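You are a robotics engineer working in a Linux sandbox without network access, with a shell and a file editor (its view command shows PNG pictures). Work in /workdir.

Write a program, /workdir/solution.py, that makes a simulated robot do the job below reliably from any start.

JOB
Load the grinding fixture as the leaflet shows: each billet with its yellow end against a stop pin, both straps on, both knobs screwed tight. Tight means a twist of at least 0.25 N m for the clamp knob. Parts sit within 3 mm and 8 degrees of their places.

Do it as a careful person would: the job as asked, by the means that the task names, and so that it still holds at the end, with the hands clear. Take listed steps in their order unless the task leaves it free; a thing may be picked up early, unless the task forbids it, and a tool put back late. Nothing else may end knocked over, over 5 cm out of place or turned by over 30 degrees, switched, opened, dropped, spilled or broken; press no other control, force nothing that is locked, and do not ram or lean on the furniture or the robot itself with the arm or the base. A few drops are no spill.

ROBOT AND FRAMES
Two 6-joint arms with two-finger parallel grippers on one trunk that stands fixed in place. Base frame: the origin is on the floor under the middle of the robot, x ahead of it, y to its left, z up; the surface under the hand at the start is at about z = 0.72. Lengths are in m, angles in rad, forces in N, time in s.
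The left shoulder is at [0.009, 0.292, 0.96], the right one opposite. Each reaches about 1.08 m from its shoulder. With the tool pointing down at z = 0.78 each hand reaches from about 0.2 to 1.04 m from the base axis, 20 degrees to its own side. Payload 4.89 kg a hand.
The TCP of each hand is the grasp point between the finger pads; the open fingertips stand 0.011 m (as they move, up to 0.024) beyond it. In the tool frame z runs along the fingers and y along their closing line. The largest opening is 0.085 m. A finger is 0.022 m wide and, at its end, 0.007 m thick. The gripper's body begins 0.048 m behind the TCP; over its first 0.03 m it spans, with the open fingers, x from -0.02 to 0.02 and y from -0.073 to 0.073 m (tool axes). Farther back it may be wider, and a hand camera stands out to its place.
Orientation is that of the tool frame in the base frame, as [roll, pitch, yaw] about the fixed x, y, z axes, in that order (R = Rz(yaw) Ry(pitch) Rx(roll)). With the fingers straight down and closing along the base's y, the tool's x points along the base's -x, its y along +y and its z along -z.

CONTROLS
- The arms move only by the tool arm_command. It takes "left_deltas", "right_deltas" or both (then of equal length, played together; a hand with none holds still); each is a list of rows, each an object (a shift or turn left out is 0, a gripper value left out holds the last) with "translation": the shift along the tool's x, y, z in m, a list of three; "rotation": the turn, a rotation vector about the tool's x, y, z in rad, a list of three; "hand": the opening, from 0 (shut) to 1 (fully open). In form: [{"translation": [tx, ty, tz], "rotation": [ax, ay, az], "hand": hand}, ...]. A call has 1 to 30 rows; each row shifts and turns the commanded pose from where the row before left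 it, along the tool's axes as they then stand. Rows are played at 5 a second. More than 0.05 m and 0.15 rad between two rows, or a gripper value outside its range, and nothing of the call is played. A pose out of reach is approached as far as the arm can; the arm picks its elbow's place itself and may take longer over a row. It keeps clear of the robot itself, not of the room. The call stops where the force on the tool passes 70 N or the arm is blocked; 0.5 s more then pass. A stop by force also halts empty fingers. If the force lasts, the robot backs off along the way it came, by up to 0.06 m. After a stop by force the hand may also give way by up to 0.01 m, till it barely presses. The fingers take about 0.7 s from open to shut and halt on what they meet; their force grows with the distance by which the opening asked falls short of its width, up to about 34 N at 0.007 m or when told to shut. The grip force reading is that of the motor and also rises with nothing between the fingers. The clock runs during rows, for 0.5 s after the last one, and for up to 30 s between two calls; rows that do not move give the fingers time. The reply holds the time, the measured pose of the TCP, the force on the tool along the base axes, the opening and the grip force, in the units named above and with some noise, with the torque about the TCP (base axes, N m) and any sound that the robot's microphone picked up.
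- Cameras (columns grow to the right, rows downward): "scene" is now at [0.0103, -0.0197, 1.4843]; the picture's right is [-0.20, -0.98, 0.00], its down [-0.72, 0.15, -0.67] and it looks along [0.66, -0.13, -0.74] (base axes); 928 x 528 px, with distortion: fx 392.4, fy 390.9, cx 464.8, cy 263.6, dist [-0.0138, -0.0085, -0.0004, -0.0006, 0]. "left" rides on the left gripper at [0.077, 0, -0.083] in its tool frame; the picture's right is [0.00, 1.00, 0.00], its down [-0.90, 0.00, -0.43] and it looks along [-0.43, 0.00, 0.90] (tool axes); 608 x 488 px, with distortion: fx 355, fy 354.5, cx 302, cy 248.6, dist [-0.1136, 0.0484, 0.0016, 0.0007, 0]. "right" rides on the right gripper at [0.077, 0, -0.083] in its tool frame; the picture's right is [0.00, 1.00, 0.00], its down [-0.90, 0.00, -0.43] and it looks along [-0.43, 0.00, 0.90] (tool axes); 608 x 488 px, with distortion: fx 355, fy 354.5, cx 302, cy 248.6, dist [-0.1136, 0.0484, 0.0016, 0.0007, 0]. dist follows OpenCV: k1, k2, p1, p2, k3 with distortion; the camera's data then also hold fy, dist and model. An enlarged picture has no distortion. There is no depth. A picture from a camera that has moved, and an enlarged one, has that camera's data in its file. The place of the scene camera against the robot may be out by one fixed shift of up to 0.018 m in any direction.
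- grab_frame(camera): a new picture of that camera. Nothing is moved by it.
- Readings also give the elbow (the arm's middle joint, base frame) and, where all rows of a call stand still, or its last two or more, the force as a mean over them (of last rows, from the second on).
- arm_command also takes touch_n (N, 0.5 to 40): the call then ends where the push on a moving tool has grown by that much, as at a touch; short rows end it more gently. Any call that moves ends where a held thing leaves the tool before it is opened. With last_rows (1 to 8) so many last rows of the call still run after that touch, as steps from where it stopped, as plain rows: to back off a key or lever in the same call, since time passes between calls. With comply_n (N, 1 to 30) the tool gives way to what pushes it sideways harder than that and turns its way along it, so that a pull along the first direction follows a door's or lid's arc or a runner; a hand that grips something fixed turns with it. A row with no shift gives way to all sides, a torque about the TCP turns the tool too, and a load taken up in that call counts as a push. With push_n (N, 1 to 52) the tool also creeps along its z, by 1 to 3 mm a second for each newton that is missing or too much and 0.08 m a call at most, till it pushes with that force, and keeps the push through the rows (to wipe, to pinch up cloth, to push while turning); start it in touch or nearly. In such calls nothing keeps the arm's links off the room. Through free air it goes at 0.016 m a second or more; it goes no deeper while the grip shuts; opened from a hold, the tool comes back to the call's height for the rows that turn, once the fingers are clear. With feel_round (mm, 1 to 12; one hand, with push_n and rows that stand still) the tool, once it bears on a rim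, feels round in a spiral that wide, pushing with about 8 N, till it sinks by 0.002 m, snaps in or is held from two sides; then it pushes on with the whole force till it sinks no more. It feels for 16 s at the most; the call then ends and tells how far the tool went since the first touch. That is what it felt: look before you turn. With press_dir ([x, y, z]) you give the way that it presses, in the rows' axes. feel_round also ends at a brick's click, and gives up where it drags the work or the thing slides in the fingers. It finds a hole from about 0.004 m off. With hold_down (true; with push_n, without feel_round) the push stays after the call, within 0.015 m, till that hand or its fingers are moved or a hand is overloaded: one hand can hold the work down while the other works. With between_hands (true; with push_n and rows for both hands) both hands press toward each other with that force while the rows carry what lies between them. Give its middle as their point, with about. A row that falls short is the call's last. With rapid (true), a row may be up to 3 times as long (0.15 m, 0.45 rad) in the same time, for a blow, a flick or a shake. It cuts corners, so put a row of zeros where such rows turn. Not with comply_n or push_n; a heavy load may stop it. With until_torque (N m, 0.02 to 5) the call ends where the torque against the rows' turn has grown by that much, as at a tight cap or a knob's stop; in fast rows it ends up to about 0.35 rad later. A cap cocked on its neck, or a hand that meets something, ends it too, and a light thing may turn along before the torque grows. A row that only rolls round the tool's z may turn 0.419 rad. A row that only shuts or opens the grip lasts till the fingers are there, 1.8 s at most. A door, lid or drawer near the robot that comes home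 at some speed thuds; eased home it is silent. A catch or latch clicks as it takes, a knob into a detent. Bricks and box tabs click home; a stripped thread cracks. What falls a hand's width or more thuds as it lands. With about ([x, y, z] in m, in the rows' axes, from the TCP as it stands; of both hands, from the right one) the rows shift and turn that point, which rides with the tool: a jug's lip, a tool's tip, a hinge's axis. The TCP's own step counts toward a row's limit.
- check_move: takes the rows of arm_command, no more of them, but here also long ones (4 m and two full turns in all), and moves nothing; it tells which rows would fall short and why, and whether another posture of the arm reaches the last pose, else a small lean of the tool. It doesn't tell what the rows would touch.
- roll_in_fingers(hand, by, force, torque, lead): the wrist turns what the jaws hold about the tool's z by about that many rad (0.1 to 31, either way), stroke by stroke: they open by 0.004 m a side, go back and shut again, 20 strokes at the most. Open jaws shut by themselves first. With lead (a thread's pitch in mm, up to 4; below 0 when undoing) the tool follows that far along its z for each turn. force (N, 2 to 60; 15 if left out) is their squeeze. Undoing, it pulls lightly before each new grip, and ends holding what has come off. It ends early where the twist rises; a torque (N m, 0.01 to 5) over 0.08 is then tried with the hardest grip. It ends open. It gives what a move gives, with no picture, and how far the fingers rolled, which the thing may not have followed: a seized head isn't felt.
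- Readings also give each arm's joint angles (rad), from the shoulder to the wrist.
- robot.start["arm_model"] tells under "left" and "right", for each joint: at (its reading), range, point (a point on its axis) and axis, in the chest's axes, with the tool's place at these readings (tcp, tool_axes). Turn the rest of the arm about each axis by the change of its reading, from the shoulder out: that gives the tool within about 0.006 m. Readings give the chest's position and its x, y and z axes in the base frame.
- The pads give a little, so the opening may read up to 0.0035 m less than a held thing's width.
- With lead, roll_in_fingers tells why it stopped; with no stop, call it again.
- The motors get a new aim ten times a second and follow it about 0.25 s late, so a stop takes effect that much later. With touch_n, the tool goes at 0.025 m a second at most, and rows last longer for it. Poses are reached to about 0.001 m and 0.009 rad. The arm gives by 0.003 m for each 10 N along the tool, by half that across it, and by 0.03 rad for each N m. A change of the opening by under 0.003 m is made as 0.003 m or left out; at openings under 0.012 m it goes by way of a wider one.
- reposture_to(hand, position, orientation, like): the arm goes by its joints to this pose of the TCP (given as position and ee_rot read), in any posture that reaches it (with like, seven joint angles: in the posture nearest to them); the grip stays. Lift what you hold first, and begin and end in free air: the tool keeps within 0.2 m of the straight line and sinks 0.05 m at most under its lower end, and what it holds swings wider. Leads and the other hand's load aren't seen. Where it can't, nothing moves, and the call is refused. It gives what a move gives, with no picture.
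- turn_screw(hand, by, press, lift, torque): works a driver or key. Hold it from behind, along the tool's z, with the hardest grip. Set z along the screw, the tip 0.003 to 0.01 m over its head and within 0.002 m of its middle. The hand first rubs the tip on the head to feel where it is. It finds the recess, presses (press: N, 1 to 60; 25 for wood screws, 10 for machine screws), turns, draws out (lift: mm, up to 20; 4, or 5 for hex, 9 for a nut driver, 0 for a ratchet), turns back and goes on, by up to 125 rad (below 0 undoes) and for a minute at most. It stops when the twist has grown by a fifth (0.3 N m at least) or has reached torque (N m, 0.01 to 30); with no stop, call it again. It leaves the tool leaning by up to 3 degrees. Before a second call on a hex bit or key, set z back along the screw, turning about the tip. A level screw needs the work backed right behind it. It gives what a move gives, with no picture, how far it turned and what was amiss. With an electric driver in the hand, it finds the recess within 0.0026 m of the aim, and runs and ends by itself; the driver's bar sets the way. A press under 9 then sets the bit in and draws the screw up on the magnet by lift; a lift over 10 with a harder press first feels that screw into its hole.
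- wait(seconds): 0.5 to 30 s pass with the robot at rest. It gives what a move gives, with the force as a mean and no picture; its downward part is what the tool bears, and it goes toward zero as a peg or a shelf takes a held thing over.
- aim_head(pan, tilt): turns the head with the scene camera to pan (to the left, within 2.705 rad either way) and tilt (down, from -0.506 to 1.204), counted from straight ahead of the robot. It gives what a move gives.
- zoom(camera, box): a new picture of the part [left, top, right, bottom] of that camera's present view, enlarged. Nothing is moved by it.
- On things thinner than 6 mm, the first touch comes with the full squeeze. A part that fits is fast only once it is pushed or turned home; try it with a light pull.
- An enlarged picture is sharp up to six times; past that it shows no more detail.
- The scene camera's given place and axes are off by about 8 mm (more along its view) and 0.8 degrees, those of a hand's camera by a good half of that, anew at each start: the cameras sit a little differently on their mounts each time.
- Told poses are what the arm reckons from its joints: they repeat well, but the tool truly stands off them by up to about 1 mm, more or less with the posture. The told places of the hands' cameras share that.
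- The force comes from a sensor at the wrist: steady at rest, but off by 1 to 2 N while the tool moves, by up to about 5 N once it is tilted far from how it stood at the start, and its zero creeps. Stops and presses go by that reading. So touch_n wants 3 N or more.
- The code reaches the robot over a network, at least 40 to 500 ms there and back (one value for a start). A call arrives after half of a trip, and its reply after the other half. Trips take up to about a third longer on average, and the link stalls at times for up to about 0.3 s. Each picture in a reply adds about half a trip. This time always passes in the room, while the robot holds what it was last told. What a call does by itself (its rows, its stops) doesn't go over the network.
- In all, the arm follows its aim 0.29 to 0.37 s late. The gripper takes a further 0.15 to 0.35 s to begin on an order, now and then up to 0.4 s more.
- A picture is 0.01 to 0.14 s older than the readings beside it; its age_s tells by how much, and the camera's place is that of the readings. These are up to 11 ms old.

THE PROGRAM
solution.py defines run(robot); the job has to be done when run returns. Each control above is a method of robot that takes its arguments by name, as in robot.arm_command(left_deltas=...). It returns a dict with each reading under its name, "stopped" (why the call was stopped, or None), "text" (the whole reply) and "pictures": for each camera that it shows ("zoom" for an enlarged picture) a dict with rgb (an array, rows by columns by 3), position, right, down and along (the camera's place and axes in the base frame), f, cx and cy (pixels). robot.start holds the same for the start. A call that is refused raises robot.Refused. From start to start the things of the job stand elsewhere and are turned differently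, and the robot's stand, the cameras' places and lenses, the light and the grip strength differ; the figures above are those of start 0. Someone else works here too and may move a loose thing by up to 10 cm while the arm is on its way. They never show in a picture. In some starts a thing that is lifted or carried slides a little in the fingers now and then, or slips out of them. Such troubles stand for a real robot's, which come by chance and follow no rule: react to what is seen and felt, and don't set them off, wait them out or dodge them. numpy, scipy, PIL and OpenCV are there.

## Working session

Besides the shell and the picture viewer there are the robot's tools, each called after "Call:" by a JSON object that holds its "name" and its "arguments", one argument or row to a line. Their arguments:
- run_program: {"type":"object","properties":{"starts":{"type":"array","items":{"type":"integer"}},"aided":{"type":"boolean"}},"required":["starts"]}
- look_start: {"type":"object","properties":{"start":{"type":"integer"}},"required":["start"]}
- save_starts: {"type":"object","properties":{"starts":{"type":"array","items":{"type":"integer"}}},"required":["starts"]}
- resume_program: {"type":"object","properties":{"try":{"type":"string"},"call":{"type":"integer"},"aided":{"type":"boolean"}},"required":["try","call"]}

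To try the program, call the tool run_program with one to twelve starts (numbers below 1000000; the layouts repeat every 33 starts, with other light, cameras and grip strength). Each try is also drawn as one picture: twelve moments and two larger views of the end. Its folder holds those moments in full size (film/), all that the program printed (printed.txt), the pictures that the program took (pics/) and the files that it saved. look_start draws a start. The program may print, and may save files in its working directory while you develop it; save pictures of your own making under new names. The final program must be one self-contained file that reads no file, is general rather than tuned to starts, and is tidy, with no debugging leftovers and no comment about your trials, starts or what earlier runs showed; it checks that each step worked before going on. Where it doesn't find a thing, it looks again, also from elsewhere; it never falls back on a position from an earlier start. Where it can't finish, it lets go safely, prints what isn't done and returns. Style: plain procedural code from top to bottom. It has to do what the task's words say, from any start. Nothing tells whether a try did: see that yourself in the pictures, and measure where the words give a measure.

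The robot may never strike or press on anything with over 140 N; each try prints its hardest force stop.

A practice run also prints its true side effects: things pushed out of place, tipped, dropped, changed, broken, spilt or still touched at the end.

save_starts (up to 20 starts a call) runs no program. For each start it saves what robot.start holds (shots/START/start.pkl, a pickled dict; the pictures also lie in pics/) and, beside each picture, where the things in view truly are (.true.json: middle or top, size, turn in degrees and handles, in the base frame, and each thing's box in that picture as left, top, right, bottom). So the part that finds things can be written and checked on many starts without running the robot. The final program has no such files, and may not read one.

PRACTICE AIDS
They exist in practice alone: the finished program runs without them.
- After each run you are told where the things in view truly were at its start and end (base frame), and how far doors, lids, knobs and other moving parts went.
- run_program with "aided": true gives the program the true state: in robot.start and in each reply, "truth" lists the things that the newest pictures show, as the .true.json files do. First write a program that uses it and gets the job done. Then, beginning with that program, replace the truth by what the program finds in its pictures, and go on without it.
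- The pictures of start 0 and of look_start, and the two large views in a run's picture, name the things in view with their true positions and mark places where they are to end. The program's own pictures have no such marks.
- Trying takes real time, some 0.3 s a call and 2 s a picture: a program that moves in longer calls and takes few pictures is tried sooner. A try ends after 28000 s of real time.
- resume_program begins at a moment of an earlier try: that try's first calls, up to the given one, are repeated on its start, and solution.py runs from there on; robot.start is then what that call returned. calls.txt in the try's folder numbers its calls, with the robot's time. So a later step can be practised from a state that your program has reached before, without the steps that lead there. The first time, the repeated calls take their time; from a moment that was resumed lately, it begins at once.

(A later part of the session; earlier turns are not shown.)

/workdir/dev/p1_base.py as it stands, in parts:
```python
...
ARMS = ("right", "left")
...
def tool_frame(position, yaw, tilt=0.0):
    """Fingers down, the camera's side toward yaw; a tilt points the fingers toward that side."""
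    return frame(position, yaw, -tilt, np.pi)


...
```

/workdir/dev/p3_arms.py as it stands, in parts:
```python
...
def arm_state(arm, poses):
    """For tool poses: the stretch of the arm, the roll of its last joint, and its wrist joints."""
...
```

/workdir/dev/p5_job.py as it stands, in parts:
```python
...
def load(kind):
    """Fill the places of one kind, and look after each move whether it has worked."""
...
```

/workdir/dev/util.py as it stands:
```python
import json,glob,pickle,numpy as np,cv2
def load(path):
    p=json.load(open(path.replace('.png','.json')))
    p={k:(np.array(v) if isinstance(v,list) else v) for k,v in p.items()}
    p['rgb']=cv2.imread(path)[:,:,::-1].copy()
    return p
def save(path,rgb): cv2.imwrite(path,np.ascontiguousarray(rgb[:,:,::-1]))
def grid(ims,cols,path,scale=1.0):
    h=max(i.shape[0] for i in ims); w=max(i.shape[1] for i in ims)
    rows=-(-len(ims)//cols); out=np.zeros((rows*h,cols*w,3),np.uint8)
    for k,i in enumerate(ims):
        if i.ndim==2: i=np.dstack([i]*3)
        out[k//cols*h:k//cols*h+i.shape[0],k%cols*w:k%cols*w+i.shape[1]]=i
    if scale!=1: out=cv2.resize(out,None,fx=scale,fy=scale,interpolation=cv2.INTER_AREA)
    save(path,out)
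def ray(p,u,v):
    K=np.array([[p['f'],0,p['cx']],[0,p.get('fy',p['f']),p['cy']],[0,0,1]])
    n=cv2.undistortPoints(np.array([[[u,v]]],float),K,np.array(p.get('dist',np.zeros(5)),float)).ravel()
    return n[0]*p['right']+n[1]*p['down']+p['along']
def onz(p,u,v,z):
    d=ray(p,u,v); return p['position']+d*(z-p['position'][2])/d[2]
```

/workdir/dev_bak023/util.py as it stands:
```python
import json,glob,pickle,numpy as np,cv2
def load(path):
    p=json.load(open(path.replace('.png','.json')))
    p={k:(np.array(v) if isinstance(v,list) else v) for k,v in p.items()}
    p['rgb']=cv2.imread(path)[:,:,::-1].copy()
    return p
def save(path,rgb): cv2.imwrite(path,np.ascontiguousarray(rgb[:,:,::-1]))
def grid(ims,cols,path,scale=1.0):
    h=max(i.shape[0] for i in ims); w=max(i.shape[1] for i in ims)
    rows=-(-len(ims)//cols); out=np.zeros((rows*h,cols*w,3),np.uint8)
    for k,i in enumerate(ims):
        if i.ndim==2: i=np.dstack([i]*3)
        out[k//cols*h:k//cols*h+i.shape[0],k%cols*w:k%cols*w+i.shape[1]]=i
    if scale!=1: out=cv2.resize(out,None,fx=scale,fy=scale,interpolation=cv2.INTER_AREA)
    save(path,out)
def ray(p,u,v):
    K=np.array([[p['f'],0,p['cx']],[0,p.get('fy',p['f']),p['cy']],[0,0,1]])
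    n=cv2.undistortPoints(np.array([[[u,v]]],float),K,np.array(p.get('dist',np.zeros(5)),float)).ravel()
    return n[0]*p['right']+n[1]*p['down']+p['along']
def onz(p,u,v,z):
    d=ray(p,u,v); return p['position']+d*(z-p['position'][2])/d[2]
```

View /workdir/dev/fin_c.png

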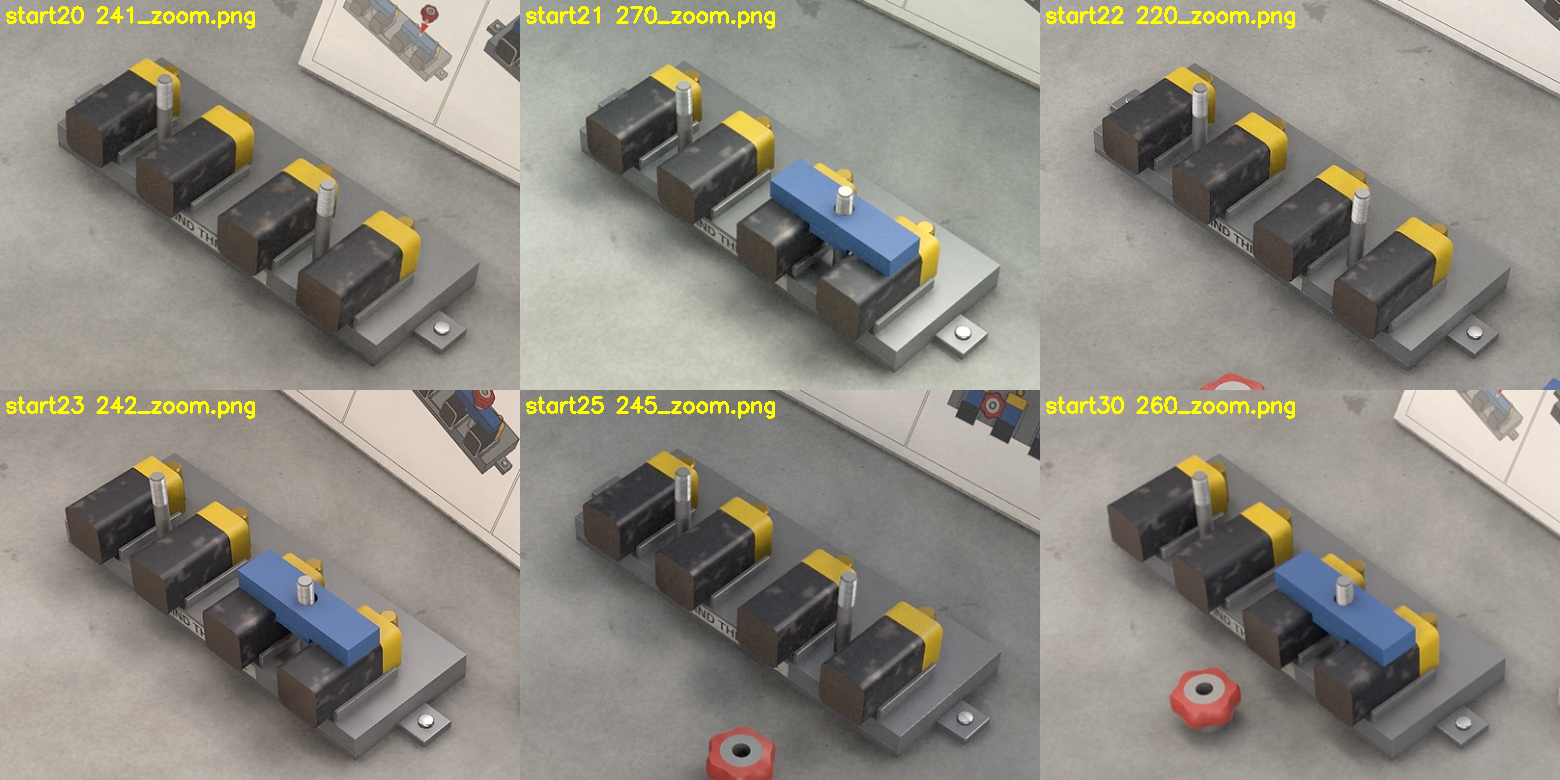

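Call:
{"name": "run_program", "arguments": {
  "starts": [32,1010,2033,3058,4081,5107,6129,7155,8178,9204,10227,11252]
}}

```text
start 32: the program ran to its end; ended at 1671 s after 527 calls; force stops 0; side effects: none; picture: runs/026_start32/film.png
truly, at the start (base frame, m): stop pin middle [0.77, -0.182, 0.745], turned -135.0 degrees; short billet middle [0.856, 0.295, 0.736], turned -140.0 degrees; stop pin middle [0.739, -0.213, 0.745], turned -135.0 degrees; short billet middle [0.905, 0.189, 0.736], turned -113.0 degrees; stop pin middle [0.708, -0.244, 0.745], turned -135.0 degrees; short billet middle [1.038, 0.317, 0.736], turned 71.0 degrees; stop pin middle [0.634, -0.224, 0.741], turned -132.0 degrees; short billet middle [1.035, 0.029, 0.736], turned -112.0 degrees; clamp strap middle [0.631, -0.09, 0.73], turned -146.0 degrees; clamp strap middle [0.677, -0.143, 0.73], turned -133.0 degrees; clamp knob middle [0.627, 0.014, 0.733], turned -26.0 degrees; clamp knob middle [0.56, -0.224, 0.733], turned 111.0 degrees
truly, at the end (base frame, m): stop pin middle [0.938, 0.064, 0.747], turned -150.0 degrees; short billet middle [0.816, 0.0, 0.756], turned -135.0 degrees; stop pin middle [0.892, 0.018, 0.747], turned -108.0 degrees; short billet middle [0.771, -0.046, 0.756], turned -135.0 degrees; stop pin middle [0.844, -0.03, 0.747], turned -86.0 degrees; short billet middle [0.863, 0.047, 0.756], turned -134.0 degrees; stop pin middle [0.799, -0.075, 0.747], turned -84.0 degrees; short billet middle [0.908, 0.093, 0.756], turned -135.0 degrees; clamp strap middle [0.797, -0.027, 0.777], turned -135.0 degrees; clamp strap middle [0.889, 0.067, 0.777], turned -135.0 degrees; clamp knob middle [0.642, 0.009, 0.733], turned -30.0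 degrees; leaflet middle [1.024, -0.237, 0.853], turned -143.0 degrees
Trying again: the strap isn't in the fingers
Stopped: not every knob is in its place. Not done: knobs

start 1010: the program ran to its end; ended at 963 s after 275 calls; force stops 0; side effects: none; picture: runs/026_start1010/film.png
truly, at the start (base frame, m): stop pin middle [0.699, -0.252, 0.745], turned -135.0 degrees; short billet middle [0.919, 0.276, 0.736], turned 170.0 degrees; stop pin middle [0.668, -0.283, 0.745], turned -135.0 degrees; short billet middle [0.771, 0.129, 0.736], turned -142.0 degrees; stop pin middle [0.637, -0.314, 0.745], turned -135.0 degrees; short billet middle [1.058, 0.145, 0.736], turned 82.0 degrees; stop pin middle [0.606, -0.346, 0.745], turned -135.0 degrees; short billet middle [0.994, -0.008, 0.736], turned -91.0 degrees; clamp strap middle [0.536, -0.205, 0.73], turned -124.0 degrees; clamp strap middle [0.573, -0.241, 0.73], turned -133.0 degrees; clamp knob middle [0.599, -0.114, 0.733], turned -112.0 degrees; clamp knob middle [0.443, -0.136, 0.733], turned -159.0 degrees; leaflet middle [0.86, -0.316, 0.853], turned -131.0 degrees
truly, at the end (base frame, m): stop pin middle [0.728, -0.145, 0.747], turned -86.0 degrees; short billet middle [0.793, -0.023, 0.756], turned -135.0 degrees; stop pin middle [0.822, -0.052, 0.747], turned -89.0 degrees; short billet middle [0.7, -0.116, 0.756], turned -135.0 degrees; short billet middle [0.838, 0.022, 0.756], turned -135.0 degrees; short billet middle [0.744, -0.071, 0.756], turned -135.0 degrees; clamp strap middle [0.819, -0.004, 0.777], turned -135.0 degrees; clamp strap middle [0.726, -0.097, 0.777], turned -135.0 degrees; clamp knob middle [0.819, -0.004, 0.8], turned -127.0 degrees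; clamp knob middle [0.726, -0.097, 0.8], turned 158.0 degrees
The fixture is loaded and both knobs are tight.

start 2033: the program ran to its end; ended at 2133 s after 810 calls; force stops 0; side effects: none; picture: runs/026_start2033/film.png
truly, at the start (base frame, m): stop pin middle [0.699, -0.252, 0.745], turned -135.0 degrees; short billet middle [0.919, 0.276, 0.736], turned 170.0 degrees; stop pin middle [0.668, -0.283, 0.745], turned -135.0 degrees; short billet middle [0.771, 0.129, 0.736], turned -142.0 degrees; stop pin middle [0.637, -0.314, 0.745], turned -135.0 degrees; short billet middle [1.058, 0.145, 0.736], turned 82.0 degrees; stop pin middle [0.606, -0.346, 0.745], turned -135.0 degrees; short billet middle [0.994, -0.008, 0.736], turned -91.0 degrees; clamp strap middle [0.536, -0.205, 0.73], turned -124.0 degrees; clamp strap middle [0.573, -0.241, 0.73], turned -133.0 degrees; clamp knob middle [0.599, -0.114, 0.733], turned -112.0 degrees; clamp knob middle [0.443, -0.136, 0.733], turned -159.0 degrees; leaflet middle [0.86, -0.316, 0.853], turned -131.0 degrees
truly, at the end (base frame, m): stop pin middle [0.729, -0.145, 0.747], turned -84.0 degrees; short billet middle [0.792, -0.023, 0.756], turned -135.0 degrees; stop pin middle [0.822, -0.052, 0.747], turned -89.0 degrees; short billet middle [0.838, 0.022, 0.756], turned -135.0 degrees; short billet middle [0.744, -0.072, 0.756], turned -135.0 degrees; short billet middle [0.699, -0.117, 0.756], turned -135.0 degrees; clamp strap middle [0.726, -0.098, 0.777], turned -135.0 degrees; clamp strap middle [0.135, 0.107, 0.059], turned -33.0 degrees; clamp knob middle [0.599, -0.114, 0.733], turned -112.0 degrees; clamp knob middle [0.443, -0.136, 0.733], turned -159.0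 degrees
Trying again: the fingers met something on the way to a billet
Trying again: the right hand didn't get where it should (stopped in row 6 (right hand): the held thing left the tool; the commanded pose is now the measured one)
Trying again: the right hand didn't get where it should (stopped in row 12 (right hand): the held thing left the tool; the commanded pose is now the measured one)
Trying again: no strap was found within reach
Trying again: no strap was found within reach
Trying again: no strap was found within reach
Trying again: no strap was found within reach
Trying again: no strap was found within reach
Trying again: no strap was found within reach
Trying again: no strap was found within reach
Stopped: not every strap is in its place. Not done: straps, knobs

start 3058: the program ran to its end; ended at 1152 s after 305 calls; force stops 0; side effects: none; picture: runs/026_start3058/film.png
truly, at the start (base frame, m): stop pin middle [0.699, -0.252, 0.745], turned -135.0 degrees; short billet middle [0.946, 0.214, 0.736], turned -118.0 degrees; stop pin middle [0.668, -0.283, 0.745], turned -135.0 degrees; short billet middle [0.791, 0.233, 0.736], turned -86.0 degrees; stop pin middle [0.637, -0.314, 0.745], turned -135.0 degrees; short billet middle [0.844, 0.15, 0.736], turned 60.0 degrees; stop pin middle [0.606, -0.346, 0.745], turned -135.0 degrees; short billet middle [1.017, 0.033, 0.736], turned -77.0 degrees; clamp strap middle [0.557, -0.172, 0.73], turned -129.0 degrees; clamp strap middle [0.595, -0.232, 0.73], turned -131.0 degrees; clamp knob middle [0.617, -0.021, 0.733], turned 95.0 degrees; clamp knob middle [0.432, -0.141, 0.733], turned -100.0 degrees
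truly, at the end (base frame, m): stop pin middle [0.867, -0.007, 0.747], turned -161.0 degrees; short billet middle [0.745, -0.071, 0.756], turned -135.0 degrees; stop pin middle [0.822, -0.052, 0.747], turned -84.0 degrees; short billet middle [0.7, -0.116, 0.756], turned -135.0 degrees; stop pin middle [0.728, -0.146, 0.747], turned -85.0 degrees; short billet middle [0.838, 0.022, 0.756], turned -135.0 degrees; short billet middle [0.793, -0.023, 0.756], turned -135.0 degrees; clamp strap middle [0.82, -0.004, 0.777], turned -135.0 degrees; clamp strap middle [0.726, -0.098, 0.777], turned -135.0 degrees; clamp knob middle [0.819, -0.004, 0.8], turned 54.0 degrees; clamp knob middle [0.726, -0.097, 0.8], turned -138.0 degrees
Trying again: the right hand didn't get where it should (stopped in row 9 (right hand): the held thing left the tool; the commanded pose is now the measured one)
Trying again: the right hand didn't get where it should (stopped in row 5 (right hand): the held thing left the tool; the commanded pose is now the measured one)
Trying again: the billet isn't in the fingers
Trying again: the left hand didn't get where it should (stopped in row 10 (left hand): the held thing left the tool; the commanded pose is now the measured one)
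The fixture is loaded and both knobs are tight.

start 4081: the program ran to its end; ended at 1029 s after 294 calls; force stops 0; side effects: none; picture: runs/026_start4081/film.png
truly, at the start (base frame, m): stop pin middle [0.699, -0.252, 0.745], turned -135.0 degrees; short billet middle [0.946, 0.214, 0.736], turned -118.0 degrees; stop pin middle [0.668, -0.283, 0.745], turned -135.0 degrees; short billet middle [0.791, 0.233, 0.736], turned -86.0 degrees; stop pin middle [0.637, -0.314, 0.745], turned -135.0 degrees; short billet middle [0.844, 0.15, 0.736], turned 60.0 degrees; stop pin middle [0.606, -0.346, 0.745], turned -135.0 degrees; short billet middle [1.017, 0.033, 0.736], turned -77.0 degrees; clamp strap middle [0.557, -0.172, 0.73], turned -129.0 degrees; clamp strap middle [0.595, -0.232, 0.73], turned -131.0 degrees; clamp knob middle [0.617, -0.021, 0.733], turned 95.0 degrees; clamp knob middle [0.432, -0.141, 0.733], turned -100.0 degrees
truly, at the end (base frame, m): stop pin middle [0.729, -0.146, 0.747], turned -84.0 degrees; short billet middle [0.7, -0.116, 0.756], turned -135.0 degrees; stop pin middle [0.822, -0.052, 0.747], turned -86.0 degrees; short billet middle [0.793, -0.023, 0.756], turned -135.0 degrees; short billet middle [0.838, 0.022, 0.756], turned -135.0 degrees; short billet middle [0.745, -0.071, 0.756], turned -135.0 degrees; clamp strap middle [0.725, -0.096, 0.777], turned -135.0 degrees; clamp strap middle [0.818, -0.004, 0.777], turned -135.0 degrees; clamp knob middle [0.726, -0.097, 0.8], turned 54.0 degrees; clamp knob middle [0.819, -0.004, 0.8], turned -113.0 degrees
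Trying again: the stop pin has slid in the fingers
Trying again: the knob isn't in the fingers
The fixture is loaded and both knobs are tight.

start 5107: the program ran to its end; ended at 1074 s after 315 calls; force stops 0; side effects: none; picture: runs/026_start5107/film.png
truly, at the start (base frame, m): stop pin middle [0.699, -0.252, 0.745], turned -135.0 degrees; short billet middle [0.909, 0.258, 0.736], turned -105.0 degrees; stop pin middle [0.668, -0.283, 0.745], turned -135.0 degrees; short billet middle [0.861, 0.127, 0.736], turned -36.0 degrees; stop pin middle [0.637, -0.314, 0.745], turned -135.0 degrees; short billet middle [1.035, 0.18, 0.736], turned -129.0 degrees; stop pin middle [0.606, -0.346, 0.745], turned -135.0 degrees; short billet middle [0.983, 0.0, 0.736], turned -128.0 degrees; clamp strap middle [0.544, -0.205, 0.73], turned -140.0 degrees; clamp strap middle [0.539, -0.131, 0.73], turned -133.0 degrees; clamp knob middle [0.642, -0.034, 0.733], turned -158.0 degrees; clamp knob middle [0.444, -0.166, 0.733], turned -22.0 degrees
truly, at the end (base frame, m): stop pin middle [0.728, -0.145, 0.747], turned -84.0 degrees; short billet middle [0.792, -0.023, 0.756], turned -135.0 degrees; stop pin middle [0.822, -0.052, 0.747], turned -87.0 degrees; short billet middle [0.699, -0.117, 0.756], turned -135.0 degrees; short billet middle [0.838, 0.022, 0.756], turned -135.0 degrees; short billet middle [0.744, -0.072, 0.756], turned -135.0 degrees; clamp strap middle [0.726, -0.097, 0.777], turned -135.0 degrees; clamp strap middle [0.818, -0.005, 0.777], turned -135.0 degrees; clamp knob middle [0.726, -0.097, 0.8], turned 169.0 degrees; clamp knob middle [0.819, -0.004, 0.8], turned -71.0 degrees
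Trying again: the left hand didn't get where it should (stopped in row 12 (left hand): the held thing left the tool; the commanded pose is now the measured one)
Setting it down here: the left hand didn't get where it should (stopped in row 1 (left hand): the held thing left the tool; the commanded pose is now the measured one)
Trying again: the billet met something on the way to its place
Trying again: the knob isn't in the fingers
The fixture is loaded and both knobs are tight.

start 6129: the program ran to its end; ended at 1013 s after 291 calls; force stops 0; side effects: none; picture: runs/026_start6129/film.png
truly, at the start (base frame, m): stop pin middle [0.735, -0.146, 0.745], turned -135.0 degrees; short billet middle [0.975, 0.372, 0.736], turned -162.0 degrees; stop pin middle [0.704, -0.177, 0.745], turned -135.0 degrees; short billet middle [0.804, 0.296, 0.736], turned -112.0 degrees; stop pin middle [0.673, -0.208, 0.745], turned -135.0 degrees; short billet middle [0.941, 0.283, 0.736], turned 12.0 degrees; stop pin middle [0.641, -0.239, 0.745], turned -135.0 degrees; short billet middle [1.037, 0.128, 0.736], turned -102.0 degrees; clamp strap middle [0.651, 0.029, 0.73], turned -167.0 degrees; clamp strap middle [0.577, -0.117, 0.73], turned -135.0 degrees; clamp knob middle [0.561, 0.047, 0.733], turned -131.0 degrees; clamp knob middle [0.521, -0.028, 0.733], turned 133.0 degrees
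truly, at the end (base frame, m): stop pin middle [0.809, 0.006, 0.747], turned -108.0 degrees; short billet middle [0.873, 0.129, 0.756], turned -135.0 degrees; stop pin middle [0.857, 0.054, 0.747], turned -58.0 degrees; short billet middle [0.829, 0.083, 0.756], turned -135.0 degrees; short billet middle [0.735, -0.01, 0.756], turned -135.0 degrees; stop pin middle [0.764, -0.039, 0.747], turned -72.0 degrees; short billet middle [0.78, 0.035, 0.756], turned -135.0 degrees; clamp strap middle [0.76, 0.008, 0.777], turned -135.0 degrees; clamp strap middle [0.855, 0.102, 0.777], turned -135.0 degrees; clamp knob middle [0.761, 0.009, 0.8], turned -162.0 degrees; clamp knob middle [0.854, 0.102, 0.8], turned 107.0 degrees
Trying again: the stop pin has slid in the fingers
Trying again: a billet is no longer where it was
The fixture is loaded and both knobs are tight.

start 7155: the program ran to its end; ended at 1057 s after 311 calls; force stops 0; side effects: none; picture: runs/026_start7155/film.png
truly, at the start (base frame, m): stop pin middle [0.735, -0.146, 0.745], turned -135.0 degrees; short billet middle [0.977, 0.339, 0.736], turned 96.0 degrees; stop pin middle [0.704, -0.177, 0.745], turned -135.0 degrees; short billet middle [0.868, 0.322, 0.736], turned 21.0 degrees; stop pin middle [0.673, -0.208, 0.745], turned -135.0 degrees; short billet middle [1.078, 0.232, 0.736], turned 63.0 degrees; stop pin middle [0.641, -0.239, 0.745], turned -135.0 degrees; short billet middle [0.964, 0.242, 0.736], turned -130.0 degrees; clamp strap middle [0.561, -0.089, 0.73], turned -131.0 degrees; clamp strap middle [0.659, -0.125, 0.73], turned -124.0 degrees; clamp knob middle [0.681, 0.067, 0.733], turned 60.0 degrees; clamp knob middle [0.566, 0.004, 0.733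], turned -144.0 degrees
truly, at the end (base frame, m): stop pin middle [0.809, 0.006, 0.747], turned -109.0 degrees; short billet middle [0.735, -0.011, 0.756], turned -135.0 degrees; stop pin middle [0.857, 0.054, 0.747], turned -58.0 degrees; short billet middle [0.873, 0.128, 0.756], turned -135.0 degrees; stop pin middle [0.902, 0.099, 0.747], turned -109.0 degrees; short billet middle [0.828, 0.083, 0.756], turned -135.0 degrees; stop pin middle [0.764, -0.039, 0.747], turned -84.0 degrees; short billet middle [0.78, 0.035, 0.756], turned -135.0 degrees; clamp strap middle [0.761, 0.01, 0.777], turned -135.0 degrees; clamp strap middle [0.855, 0.102, 0.777], turned -135.0 degrees; clamp knob middle [0.854, 0.102, 0.8], turned 23.0 degrees; clamp knob middle [0.761, 0.009, 0.8], turned -169.0 degrees
Trying again: the left hand didn't get where it should (stopped in row 21 (left hand): the held thing left the tool; the commanded pose is now the measured one)
Trying again: the billet met something on the way to its place
The fixture is loaded and both knobs are tight.

start 8178: the program ran to its end; ended at 1130 s after 317 calls; force stops 0; side effects: none; picture: runs/026_start8178/film.png
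truly, at the start (base frame, m): stop pin middle [0.735, -0.146, 0.745], turned -135.0 degrees; short billet middle [0.977, 0.338, 0.736], turned 96.0 degrees; stop pin middle [0.704, -0.177, 0.745], turned -135.0 degrees; short billet middle [0.869, 0.321, 0.736], turned 21.0 degrees; stop pin middle [0.672, -0.209, 0.745], turned -135.0 degrees; short billet middle [1.078, 0.232, 0.736], turned 63.0 degrees; stop pin middle [0.641, -0.24, 0.745], turned -135.0 degrees; short billet middle [0.964, 0.241, 0.736], turned -130.0 degrees; clamp strap middle [0.561, -0.089, 0.73], turned -131.0 degrees; clamp strap middle [0.659, -0.125, 0.73], turned -124.0 degrees; clamp knob middle [0.681, 0.066, 0.733], turned 60.0 degrees; clamp knob middle [0.566, 0.004, 0.733], turned -144.0 degrees
truly, at the end (base frame, m): stop pin middle [0.809, 0.006, 0.747], turned -109.0 degrees; short billet middle [0.734, -0.011, 0.756], turned -135.0 degrees; stop pin middle [0.857, 0.054, 0.747], turned 166.0 degrees; short billet middle [0.828, 0.084, 0.756], turned -135.0 degrees; stop pin middle [0.902, 0.099, 0.747], turned -60.0 degrees; short billet middle [0.78, 0.034, 0.756], turned -135.0 degrees; stop pin middle [0.764, -0.04, 0.747], turned -84.0 degrees; short billet middle [0.874, 0.128, 0.756], turned -135.0 degrees; clamp strap middle [0.761, 0.009, 0.777], turned -135.0 degrees; clamp strap middle [0.854, 0.102, 0.777], turned -135.0 degrees; clamp knob middle [0.854, 0.102, 0.8], turned 23.0 degrees; clamp knob middle [0.761, 0.008, 0.8], turned -168.0 degrees
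Trying again: the billet isn't in the fingers
Trying again: the billet didn't go into its place
The fixture is loaded and both knobs are tight.

start 9204: the program ran to its end; ended at 1166 s after 311 calls; force stops 0; side effects: none; picture: runs/026_start9204/film.png
truly, at the start (base frame, m): stop pin middle [0.699, -0.111, 0.745], turned -135.0 degrees; short billet middle [0.985, 0.36, 0.736], turned -39.0 degrees; stop pin middle [0.668, -0.142, 0.745], turned -135.0 degrees; short billet middle [0.792, 0.308, 0.736], turned -151.0 degrees; stop pin middle [0.637, -0.173, 0.745], turned -135.0 degrees; short billet middle [1.021, 0.27, 0.736], turned 43.0 degrees; stop pin middle [0.545, -0.263, 0.741], turned 112.0 degrees; short billet middle [0.998, 0.149, 0.736], turned -165.0 degrees; clamp strap middle [0.546, 0.023, 0.73], turned -134.0 degrees; clamp strap middle [0.544, -0.067, 0.73], turned -135.0 degrees; clamp knob middle [0.69, 0.127, 0.733], turned -168.0 degrees; clamp knob middle [0.449, -0.036, 0.733], turned 54.0 degrees; leaflet middle [0.883, -0.191, 0.853], turned -137.0 degrees
truly, at the end (base frame, m): stop pin middle [0.774, 0.041, 0.747], turned -109.0 degrees; short billet middle [0.838, 0.164, 0.756], turned -135.0 degrees; stop pin middle [0.729, -0.004, 0.747], turned -108.0 degrees; short billet middle [0.745, 0.07, 0.756], turned -135.0 degrees; stop pin middle [0.821, 0.089, 0.747], turned -58.0 degrees; short billet middle [0.7, 0.025, 0.756], turned -135.0 degrees; stop pin middle [0.867, 0.134, 0.747], turned 144.0 degrees; short billet middle [0.793, 0.118, 0.756], turned -135.0 degrees; clamp strap middle [0.726, 0.044, 0.777], turned -135.0 degrees; clamp strap middle [0.82, 0.137, 0.777],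 turned -135.0 degrees; clamp knob middle [0.725, 0.044, 0.8], turned 174.0 degrees; clamp knob middle [0.819, 0.137, 0.8], turned 49.0 degrees
Trying again: the billet has slid in the fingers
Trying again: the billet met something on the way to its place
The fixture is loaded and both knobs are tight.

start 10227: the program ran to its end; ended at 970 s after 277 calls; force stops 0; side effects: none; picture: runs/026_start10227/film.png
truly, at the start (base frame, m): stop pin middle [0.699, -0.111, 0.745], turned -135.0 degrees; short billet middle [0.985, 0.36, 0.736], turned -39.0 degrees; stop pin middle [0.668, -0.142, 0.745], turned -135.0 degrees; short billet middle [0.792, 0.309, 0.736], turned -151.0 degrees; stop pin middle [0.637, -0.173, 0.745], turned -135.0 degrees; short billet middle [1.021, 0.27, 0.736], turned 43.0 degrees; stop pin middle [0.545, -0.263, 0.741], turned 112.0 degrees; short billet middle [0.998, 0.15, 0.736], turned -165.0 degrees; clamp strap middle [0.546, 0.023, 0.73], turned -134.0 degrees; clamp strap middle [0.544, -0.067, 0.73], turned -135.0 degrees; clamp knob middle [0.69, 0.127, 0.733], turned -168.0 degrees; clamp knob middle [0.449, -0.035, 0.733], turned 55.0 degrees; leaflet middle [0.883, -0.19, 0.853], turned -137.0 degrees
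truly, at the end (base frame, m): stop pin middle [0.774, 0.042, 0.747], turned -109.0 degrees; short billet middle [0.7, 0.025, 0.756], turned -135.0 degrees; stop pin middle [0.728, -0.004, 0.747], turned -109.0 degrees; short billet middle [0.745, 0.07, 0.756], turned -135.0 degrees; stop pin middle [0.822, 0.09, 0.747], turned -58.0 degrees; short billet middle [0.838, 0.164, 0.756], turned -135.0 degrees; short billet middle [0.793, 0.118, 0.756], turned -134.0 degrees; clamp strap middle [0.727, 0.044, 0.777], turned -135.0 degrees; clamp strap middle [0.819, 0.138, 0.777], turned -135.0 degrees; clamp knob middle [0.725, 0.044, 0.8], turned 157.0 degrees; clamp knob middle [0.819, 0.137, 0.8], turned 48.0 degrees
The fixture is loaded and both knobs are tight.

start 11252: the program ran to its end; ended at 1684 s after 516 calls; force stops 0; side effects: none; picture: runs/026_start11252/film.png
truly, at the start (base frame, m): stop pin middle [0.77, -0.182, 0.745], turned -135.0 degrees; short billet middle [0.856, 0.295, 0.736], turned -140.0 degrees; stop pin middle [0.739, -0.213, 0.745], turned -135.0 degrees; short billet middle [0.905, 0.189, 0.736], turned -113.0 degrees; stop pin middle [0.708, -0.244, 0.745], turned -135.0 degrees; short billet middle [1.038, 0.317, 0.736], turned 71.0 degrees; stop pin middle [0.634, -0.224, 0.741], turned -132.0 degrees; short billet middle [1.035, 0.029, 0.736], turned -112.0 degrees; clamp strap middle [0.631, -0.09, 0.73], turned -146.0 degrees; clamp strap middle [0.677, -0.143, 0.73], turned -133.0 degrees; clamp knob middle [0.627, 0.014, 0.733], turned -26.0 degrees; clamp knob middle [0.56, -0.224, 0.733], turned 111.0 degrees
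truly, at the end (base frame, m): stop pin middle [0.937, 0.063, 0.747], turned -87.0 degrees; short billet middle [0.816, -0.001, 0.756], turned -135.0 degrees; stop pin middle [0.892, 0.018, 0.747], turned -101.0 degrees; short billet middle [0.863, 0.047, 0.756], turned -135.0 degrees; stop pin middle [0.844, -0.03, 0.747], turned -87.0 degrees; short billet middle [0.77, -0.046, 0.756], turned -135.0 degrees; stop pin middle [0.799, -0.075, 0.747], turned -84.0 degrees; short billet middle [0.909, 0.093, 0.756], turned -135.0 degrees; clamp strap middle [0.797, -0.027, 0.777], turned -135.0 degrees; clamp strap middle [0.89, 0.067, 0.777], turned -135.0 degrees; clamp knob middle [0.64, 0.009, 0.733], turned -31.0 degrees; clamp knob middle [0.796, -0.027, 0.8], turned 89.0 degrees; leaflet middle [1.024, -0.237, 0.853], turned -143.0 degrees
Stopped: not every knob is in its place. Not done: knobs
```

```bash
cd /workdir; cat runs/026_start32/printed.txt; echo; cat runs/026_start11252/printed.txt; echo; cat runs/026_start2033/printed.txt; grep -n roll runs/026_start32/calls.txt runs/026_start11252/calls.txt; ls runs/026_start2033/pics | wc -l; head -c 1500 runs/026_start2033/calls.txt
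```

```text
Trying again: the strap isn't in the fingers
Stopped: not every knob is in its place. Not done: knobs

Stopped: not every knob is in its place. Not done: knobs

Trying again: the fingers met something on the way to a billet
Trying again: the right hand didn't get where it should (stopped in row 6 (right hand): the held thing left the tool; the commanded pose is now the measured one)
Trying again: the right hand didn't get where it should (stopped in row 12 (right hand): the held thing left the tool; the commanded pose is now the measured one)
Trying again: no strap was found within reach
Trying again: no strap was found within reach
Trying again: no strap was found within reach
Trying again: no strap was found within reach
Trying again: no strap was found within reach
Trying again: no strap was found within reach
Trying again: no strap was found within reach
Stopped: not every strap is in its place. Not done: straps, knobs
runs/026_start32/calls.txt:257:257 696.1 s roll_in_fingers
runs/026_start32/calls.txt:258:258 764.1 s roll_in_fingers
runs/026_start32/calls.txt:259:259 802.4 s roll_in_fingers
runs/026_start11252/calls.txt:245:245 637.3 s roll_in_fingers
runs/026_start11252/calls.txt:246:246 704.4 s roll_in_fingers
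runs/026_start11252/calls.txt:247:247 778.0 s roll_in_fingers
runs/026_start11252/calls.txt:248:248 826.3 s roll_in_fingers
618
1 2.4 s arm_command
2 5.7 s arm_command
3 6.9 s aim_head
4 7.0 s zoom
5 7.2 s zoom
6 8.5 s zoom
7 8.7 s zoom
8 14.3 s arm_command
9 14.5 s zoom
10 17.8 s arm_command
11 17.9 s zoom
12 21.1 s arm_command
13 21.3 s zoom
14 24.5 s arm_command
15 24.7 s zoom
16 27.9 s arm_command
17 28.1 s zoom
18 32.9 s arm_command
19 37.9 s arm_command
20 38.0 s zoom
21 41.3 s arm_command
22 41.4 s zoom
23 44.7 s arm_command
24 44.8 s zoom
25 48.1 s arm_command
26 48.2 s zoom
27 51.5 s arm_command
28 51.6 s zoom
29 56.9 s arm_command
30 57.1 s zoom
31 58.6 s zoom
32 59.2 s zoom
33 76.7 s arm_command
34 76.9 s zoom
35 78.2 s arm_command
36 80.6 s arm_command
37 82.2 s arm_command
38 89.2 s arm_command
39 89.3 s zoom
40 90.5 s arm_command
41 91.4 s arm_command
42 93.5 s arm_command
43 94.9 s arm_command
44 96.5 s arm_command
45 101.1 s arm_command
46 101.3 s zoom
47 102.0 s zoom
48 116.7 s arm_command
49 116.8 s zoom
50 118.2 s arm_command
51 120.6 s arm_command
52 121.9 s arm_command
53 127.5 s arm_command
54 127.7 s zoom
55 128.8 s arm_command
56 129.8 s arm_command
57 131.2 s arm_command
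58 138.9 s arm_command
59 140.4 s arm_command
60 142.0 s arm_command
61 146.2 s arm_command
62 146.3 s zoom
63 147.0 s zoom
64 160.0 s arm_command
65 160.1 s zoom
66 161.5 s arm_command
67 163.8 s arm_command
68 165.2 s arm_command
69 168.5 s arm_command
70 168.6 s zoom
71 169.8 s arm_command
72 170.7 s arm_command
73 172.2 s arm_command
74 179.0 s arm_command
75 180.6 s arm_command
76 181.9 s arm_command
77 1
```

View /workdir/runs/026_start32/film.png

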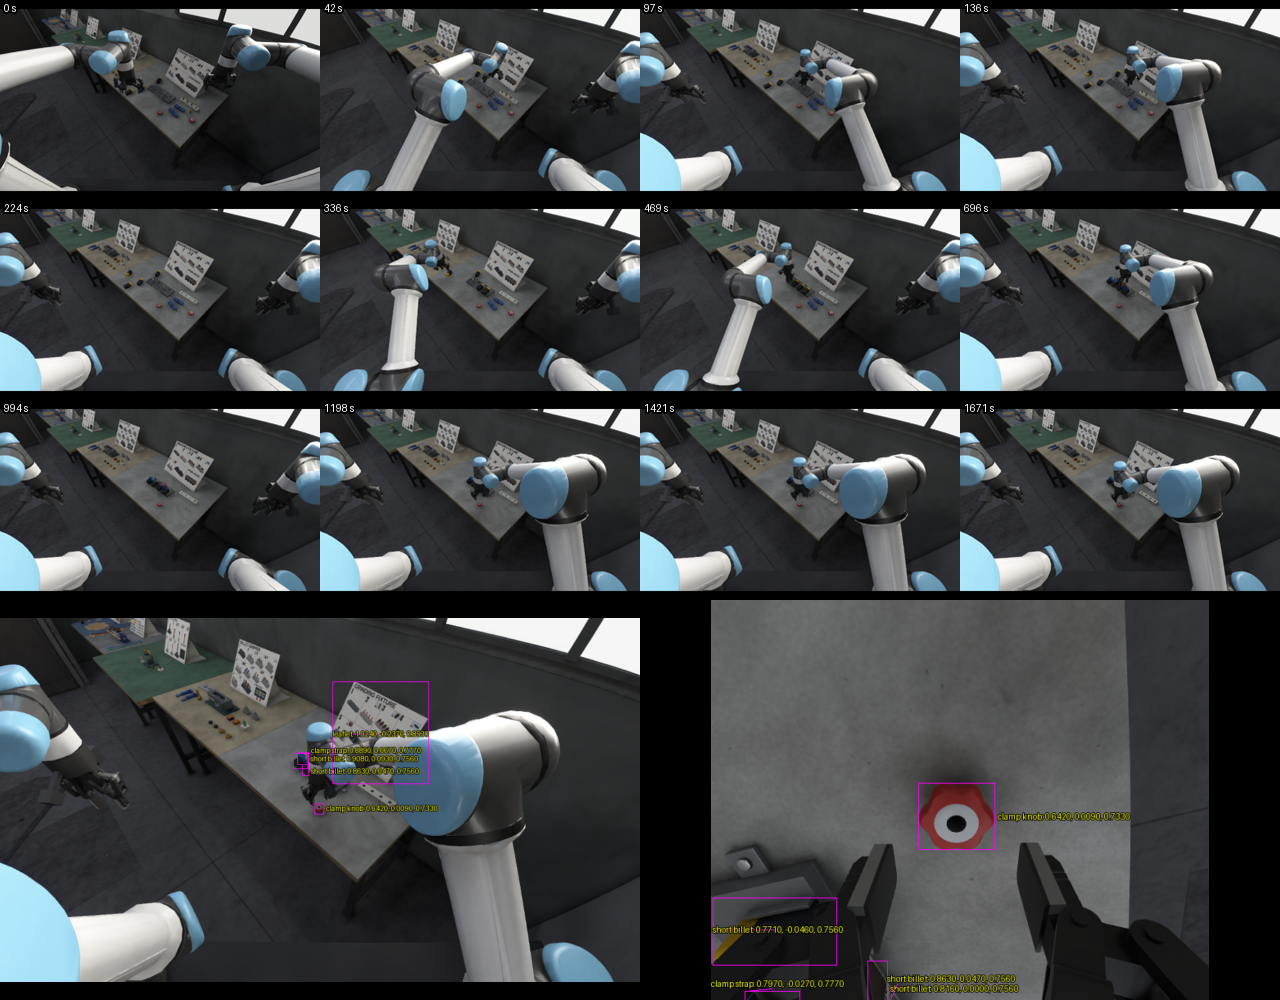

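View /workdir/runs/026_start2033/film.png

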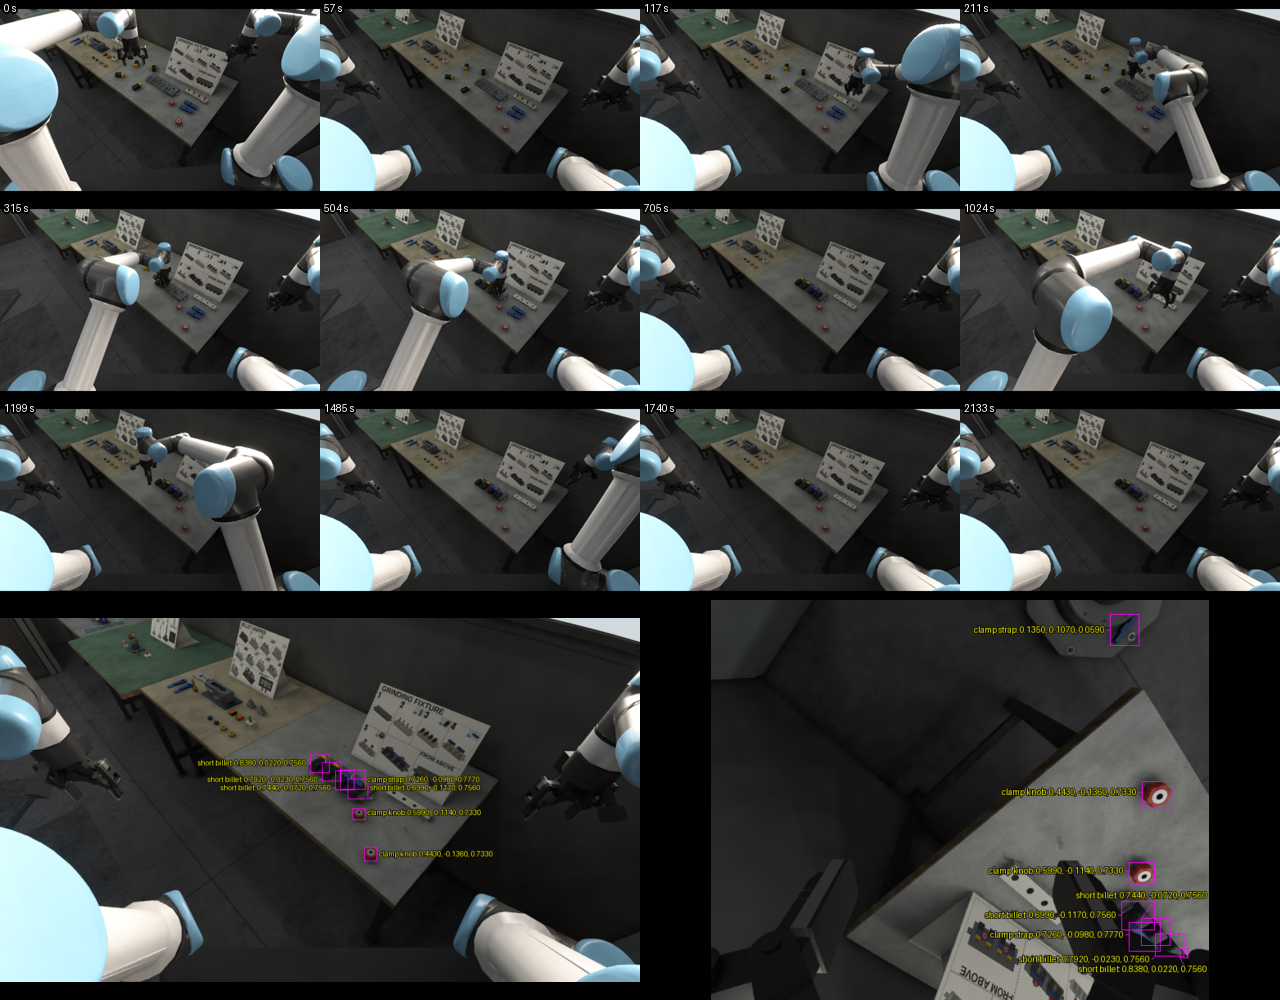

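```bash
cd /workdir/dev && cat > /tmp/t2.py <<'EOF'
import sys; sys.path.insert(0,'/workdir/dev')
from lib import *
import pickle,json
for p in ((0.890,0.067),(0.854,0.102),(0.854,0.032),(0.854,0.173),(0.819,-0.075)):
  for arm in ARMS:
    print(p,arm,[round(float(arm_state(arm,tool_frame((*p,z),0.0)).stretch),4) for z in (0.825,0.836,0.856,0.886)])
st=pickle.load(open(sorted(glob.glob('/workdir/shots/*/start.pkl'))[0],'rb'))
print(json.dumps(st['arm_model']['left'],default=lambda x:np.round(x,4).tolist())[:1800])
EOF
python /tmp/t2.py; sed -n 225,275p ../runs/026_start2033/calls.txt | paste - - - ; ls ../runs/026_start2033/pics | grep png | tr '\n' ' ' | cut -c1-2200
```

```text
(0.89, 0.067) right [0.8597, 0.8611, 0.8641, 0.8694]
(0.89, 0.067) left [0.7992, 0.8007, 0.8039, 0.8096]
(0.854, 0.102) right [0.8475, 0.849, 0.852, 0.8574]
(0.854, 0.102) left [0.7524, 0.7541, 0.7575, 0.7635]
(0.854, 0.032) right [0.8109, 0.8124, 0.8156, 0.8212]
(0.854, 0.032) left [0.7809, 0.7825, 0.7858, 0.7916]
(0.854, 0.173) right [0.8884, 0.8898, 0.8927, 0.8978]
(0.854, 0.173) left [0.7286, 0.7303, 0.7338, 0.74]
(0.819, -0.075) right [0.7308, 0.7325, 0.736, 0.7422]
(0.819, -0.075) left [0.8034, 0.8049, 0.8081, 0.8137]
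{"at": [0.37943, 0.22969, 0.0, 1.44653, 1.67709, 1.57062, 0.38083], "range": [[-2.96706, 2.96706], [-1.65806, 1.95477], [0.0, 0.0], [0.03491, 2.86234], [-1.15192, 4.76475], [-2.96706, 2.96706], [-3.05433, 3.05433]], "point": [[0.06, 0.42, 0.0], [0.0089, 0.2918, 0.0], [0.0089, 0.2918, 0.0], [0.1473, 0.3777, 0.4138], [0.5094, 0.2333, 0.3727], [0.4623, 0.1153, 0.3727], [0.5553, 0.0782, 0.2728]], "axis": [[0.0, 0.0, -1.0], [0.3704, 0.9289, 0.0], [0.0, 0.0, 0.0], [0.3704, 0.9289, 0.0], [-0.3704, -0.9289, 0.0], [0.9289, -0.3704, 0.001], [-0.0009, 0.0006, 1.0]], "slides": [false, false, false, false, false, false, false], "tcp": [0.5554, 0.0781, 0.1307], "tool_axes": [[-1.0, -0.0014, -0.0009], [-0.0014, 1.0, -0.0006], [0.0009, -0.0006, -1.0]]}
225 546.9 s zoom	226 547.6 s zoom	227 554.8 s arm_command
228 554.9 s zoom	229 556.2 s arm_command	230 558.6 s arm_command
231 560.0 s arm_command	232 563.2 s arm_command	233 564.5 s arm_command
234 566.1 s arm_command	235 569.7 s arm_command	236 569.8 s zoom
237 570.7 s zoom	238 578.4 s arm_command	239 578.5 s zoom
240 584.4 s arm_command	241 584.5 s zoom	242 589.9 s arm_command
243 595.2 s arm_command	244 595.4 s zoom	245 596.7 s arm_command
246 599.1 s arm_command	247 601.1 s arm_command	248 606.6 s arm_command
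249 606.7 s zoom	250 607.9 s arm_command	251 608.8 s arm_command
252 611.8 s arm_command	253 613.3 s arm_command	254 614.6 s arm_command
255 619.5 s arm_command	256 619.6 s zoom	257 620.4 s zoom
258 629.1 s arm_command	259 629.2 s zoom	260 634.5 s arm_command
261 634.6 s zoom	262 637.8 s arm_command	263 640.2 s arm_command
264 641.8 s arm_command	265 647.6 s arm_command	266 647.8 s zoom
267 648.9 s arm_command	268 651.2 s arm_command	269 652.3 s arm_command
270 653.9 s arm_command	271 657.9 s arm_command	272 658.0 s zoom
273 658.9 s zoom	274 666.0 s arm_command	275 666.1 s zoom
000_left.png 000_right.png 000_scene.png 005_zoom.png 006_zoom.png 007_zoom.png 008_zoom.png 011_zoom.png 013_zoom.png 016_zoom.png 018_zoom.png 021_zoom.png 025_zoom.png 027_zoom.png 030_zoom.png 032_zoom.png 035_zoom.png 038_zoom.png 039_zoom.png 040_zoom.png 043_zoom.png 050_zoom.png 059_zoom.png 060_zoom.png 063_zoom.png 069_zoom.png 079_zoom.png 080_zoom.png 083_zoom.png 089_zoom.png 098_zoom.png 099_zoom.png 102_zoom.png 109_zoom.png 118_zoom.png 119_zoom.png 120_zoom.png 122_zoom.png 124_zoom.png 130_zoom.png 141_zoom.png 142_zoom.png 145_zoom.png 147_zoom.png 152_zoom.png 163_zoom.png 164_zoom.png 167_zoom.png 173_zoom.png 179_zoom.png 180_zoom.png 183_zoom.png 188_zoom.png 199_zoom.png 200_zoom.png 203_zoom.png 205_zoom.png 207_zoom.png 213_zoom.png 214_zoom.png 217_zoom.png 222_zoom.png 228_zoom.png 229_zoom.png 232_zoom.png 237_zoom.png 248_zoom.png 249_zoom.png 250_zoom.png 251_zoom.png 254_zoom.png 262_zoom.png 263_zoom.png 265_zoom.png 274_zoom.png 275_zoom.png 277_zoom.png 279_zoom.png 283_zoom.png 288_zoom.png 295_zoom.png 296_zoom.png 299_zoom.png 301_zoom.png 306_zoom.png 312_zoom.png 313_zoom.png 316_zoom.png 318_zoom.png 321_zoom.png 323_zoom.png 326_zoom.png 328_zoom.png 332_zoom.png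 334_zoom.png 337_zoom.png 339_zoom.png 342_zoom.png 344_zoom.png 348_zoom.png 350_zoom.png 353_zoom.png 355_zoom.png 358_zoom.png 360_zoom.png 364_zoom.png 366_zoom.png 369_zoom.png 371_zoom.png 374_zoom.png 376_zoom.png 380_zoom.png 382_zoom.png 385_zoom.png 387_zoom.png 390_zoom.png 392_zoom.png 394_zoom.png 395_zoom.png 398_zoom.png 400_zoom.png 403_zoom.png 405_zoom.png 408_zoom.png 410_zoom.png 413_zoom.png 416_zoom.png 419_zoom.png 421_zoom.png 424_zoom.png 426_zoom.png 429_zoom.png 431_zoom.png 435_zoom.png 437_zoom.png 440_zoom.png 442_zoom.png 445_zoom.png 447_zoom.png 450_zoom.png 452_zoom.png 456_zoom.png 458_zoom.png 461_zoom.png 463_zoom.png 466_zoom.png 468_zoom.png 471_zoom.png 473_zoom.png 475_zoom.png 476_zoom.png 479_zoom.png 481_zoom.png 484_zoom.png 486_zoom.png 489_zoom.png 491_zoom.png 494_zoom.png 496_zoom.png 499_zoom.png 502_zoom.png 505_zoom.png 507_zoom.png 510_zoom.png 512_zoom.png 515_zoom.png 517_zoom.png 520_zoom.png 523_zoom.png 5
```

```bash
cd /workdir/dev && cat > mont.py <<'EOF'
import sys,cv2,numpy as np
out,d=sys.argv[1:3]; tiles=[]
for n in sys.argv[3:]:
    im=cv2.imread('%s/pics/%s_zoom.png'%(d,n)); im=np.clip((im/255.)**0.7*255*1.15,0,255).astype('u1')
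    s=min(560/im.shape[1],450/im.shape[0]); im=cv2.resize(im,None,fx=s,fy=s,interpolation=cv2.INTER_AREA)
    t=np.zeros((450,560,3),'u1'); t[:im.shape[0],:im.shape[1]]=im
    cv2.putText(t,n,(5,22),0,0.7,(0,255,255),2); tiles.append(t)
while len(tiles)%3: tiles.append(np.zeros_like(tiles[0]))
cv2.imwrite(out,np.vstack([np.hstack(tiles[i:i+3]) for i in range(0,len(tiles),3)]))
EOF
python mont.py a.png ../runs/026_start2033 275 296 299 301 306 313
```

```text
(no output)
```

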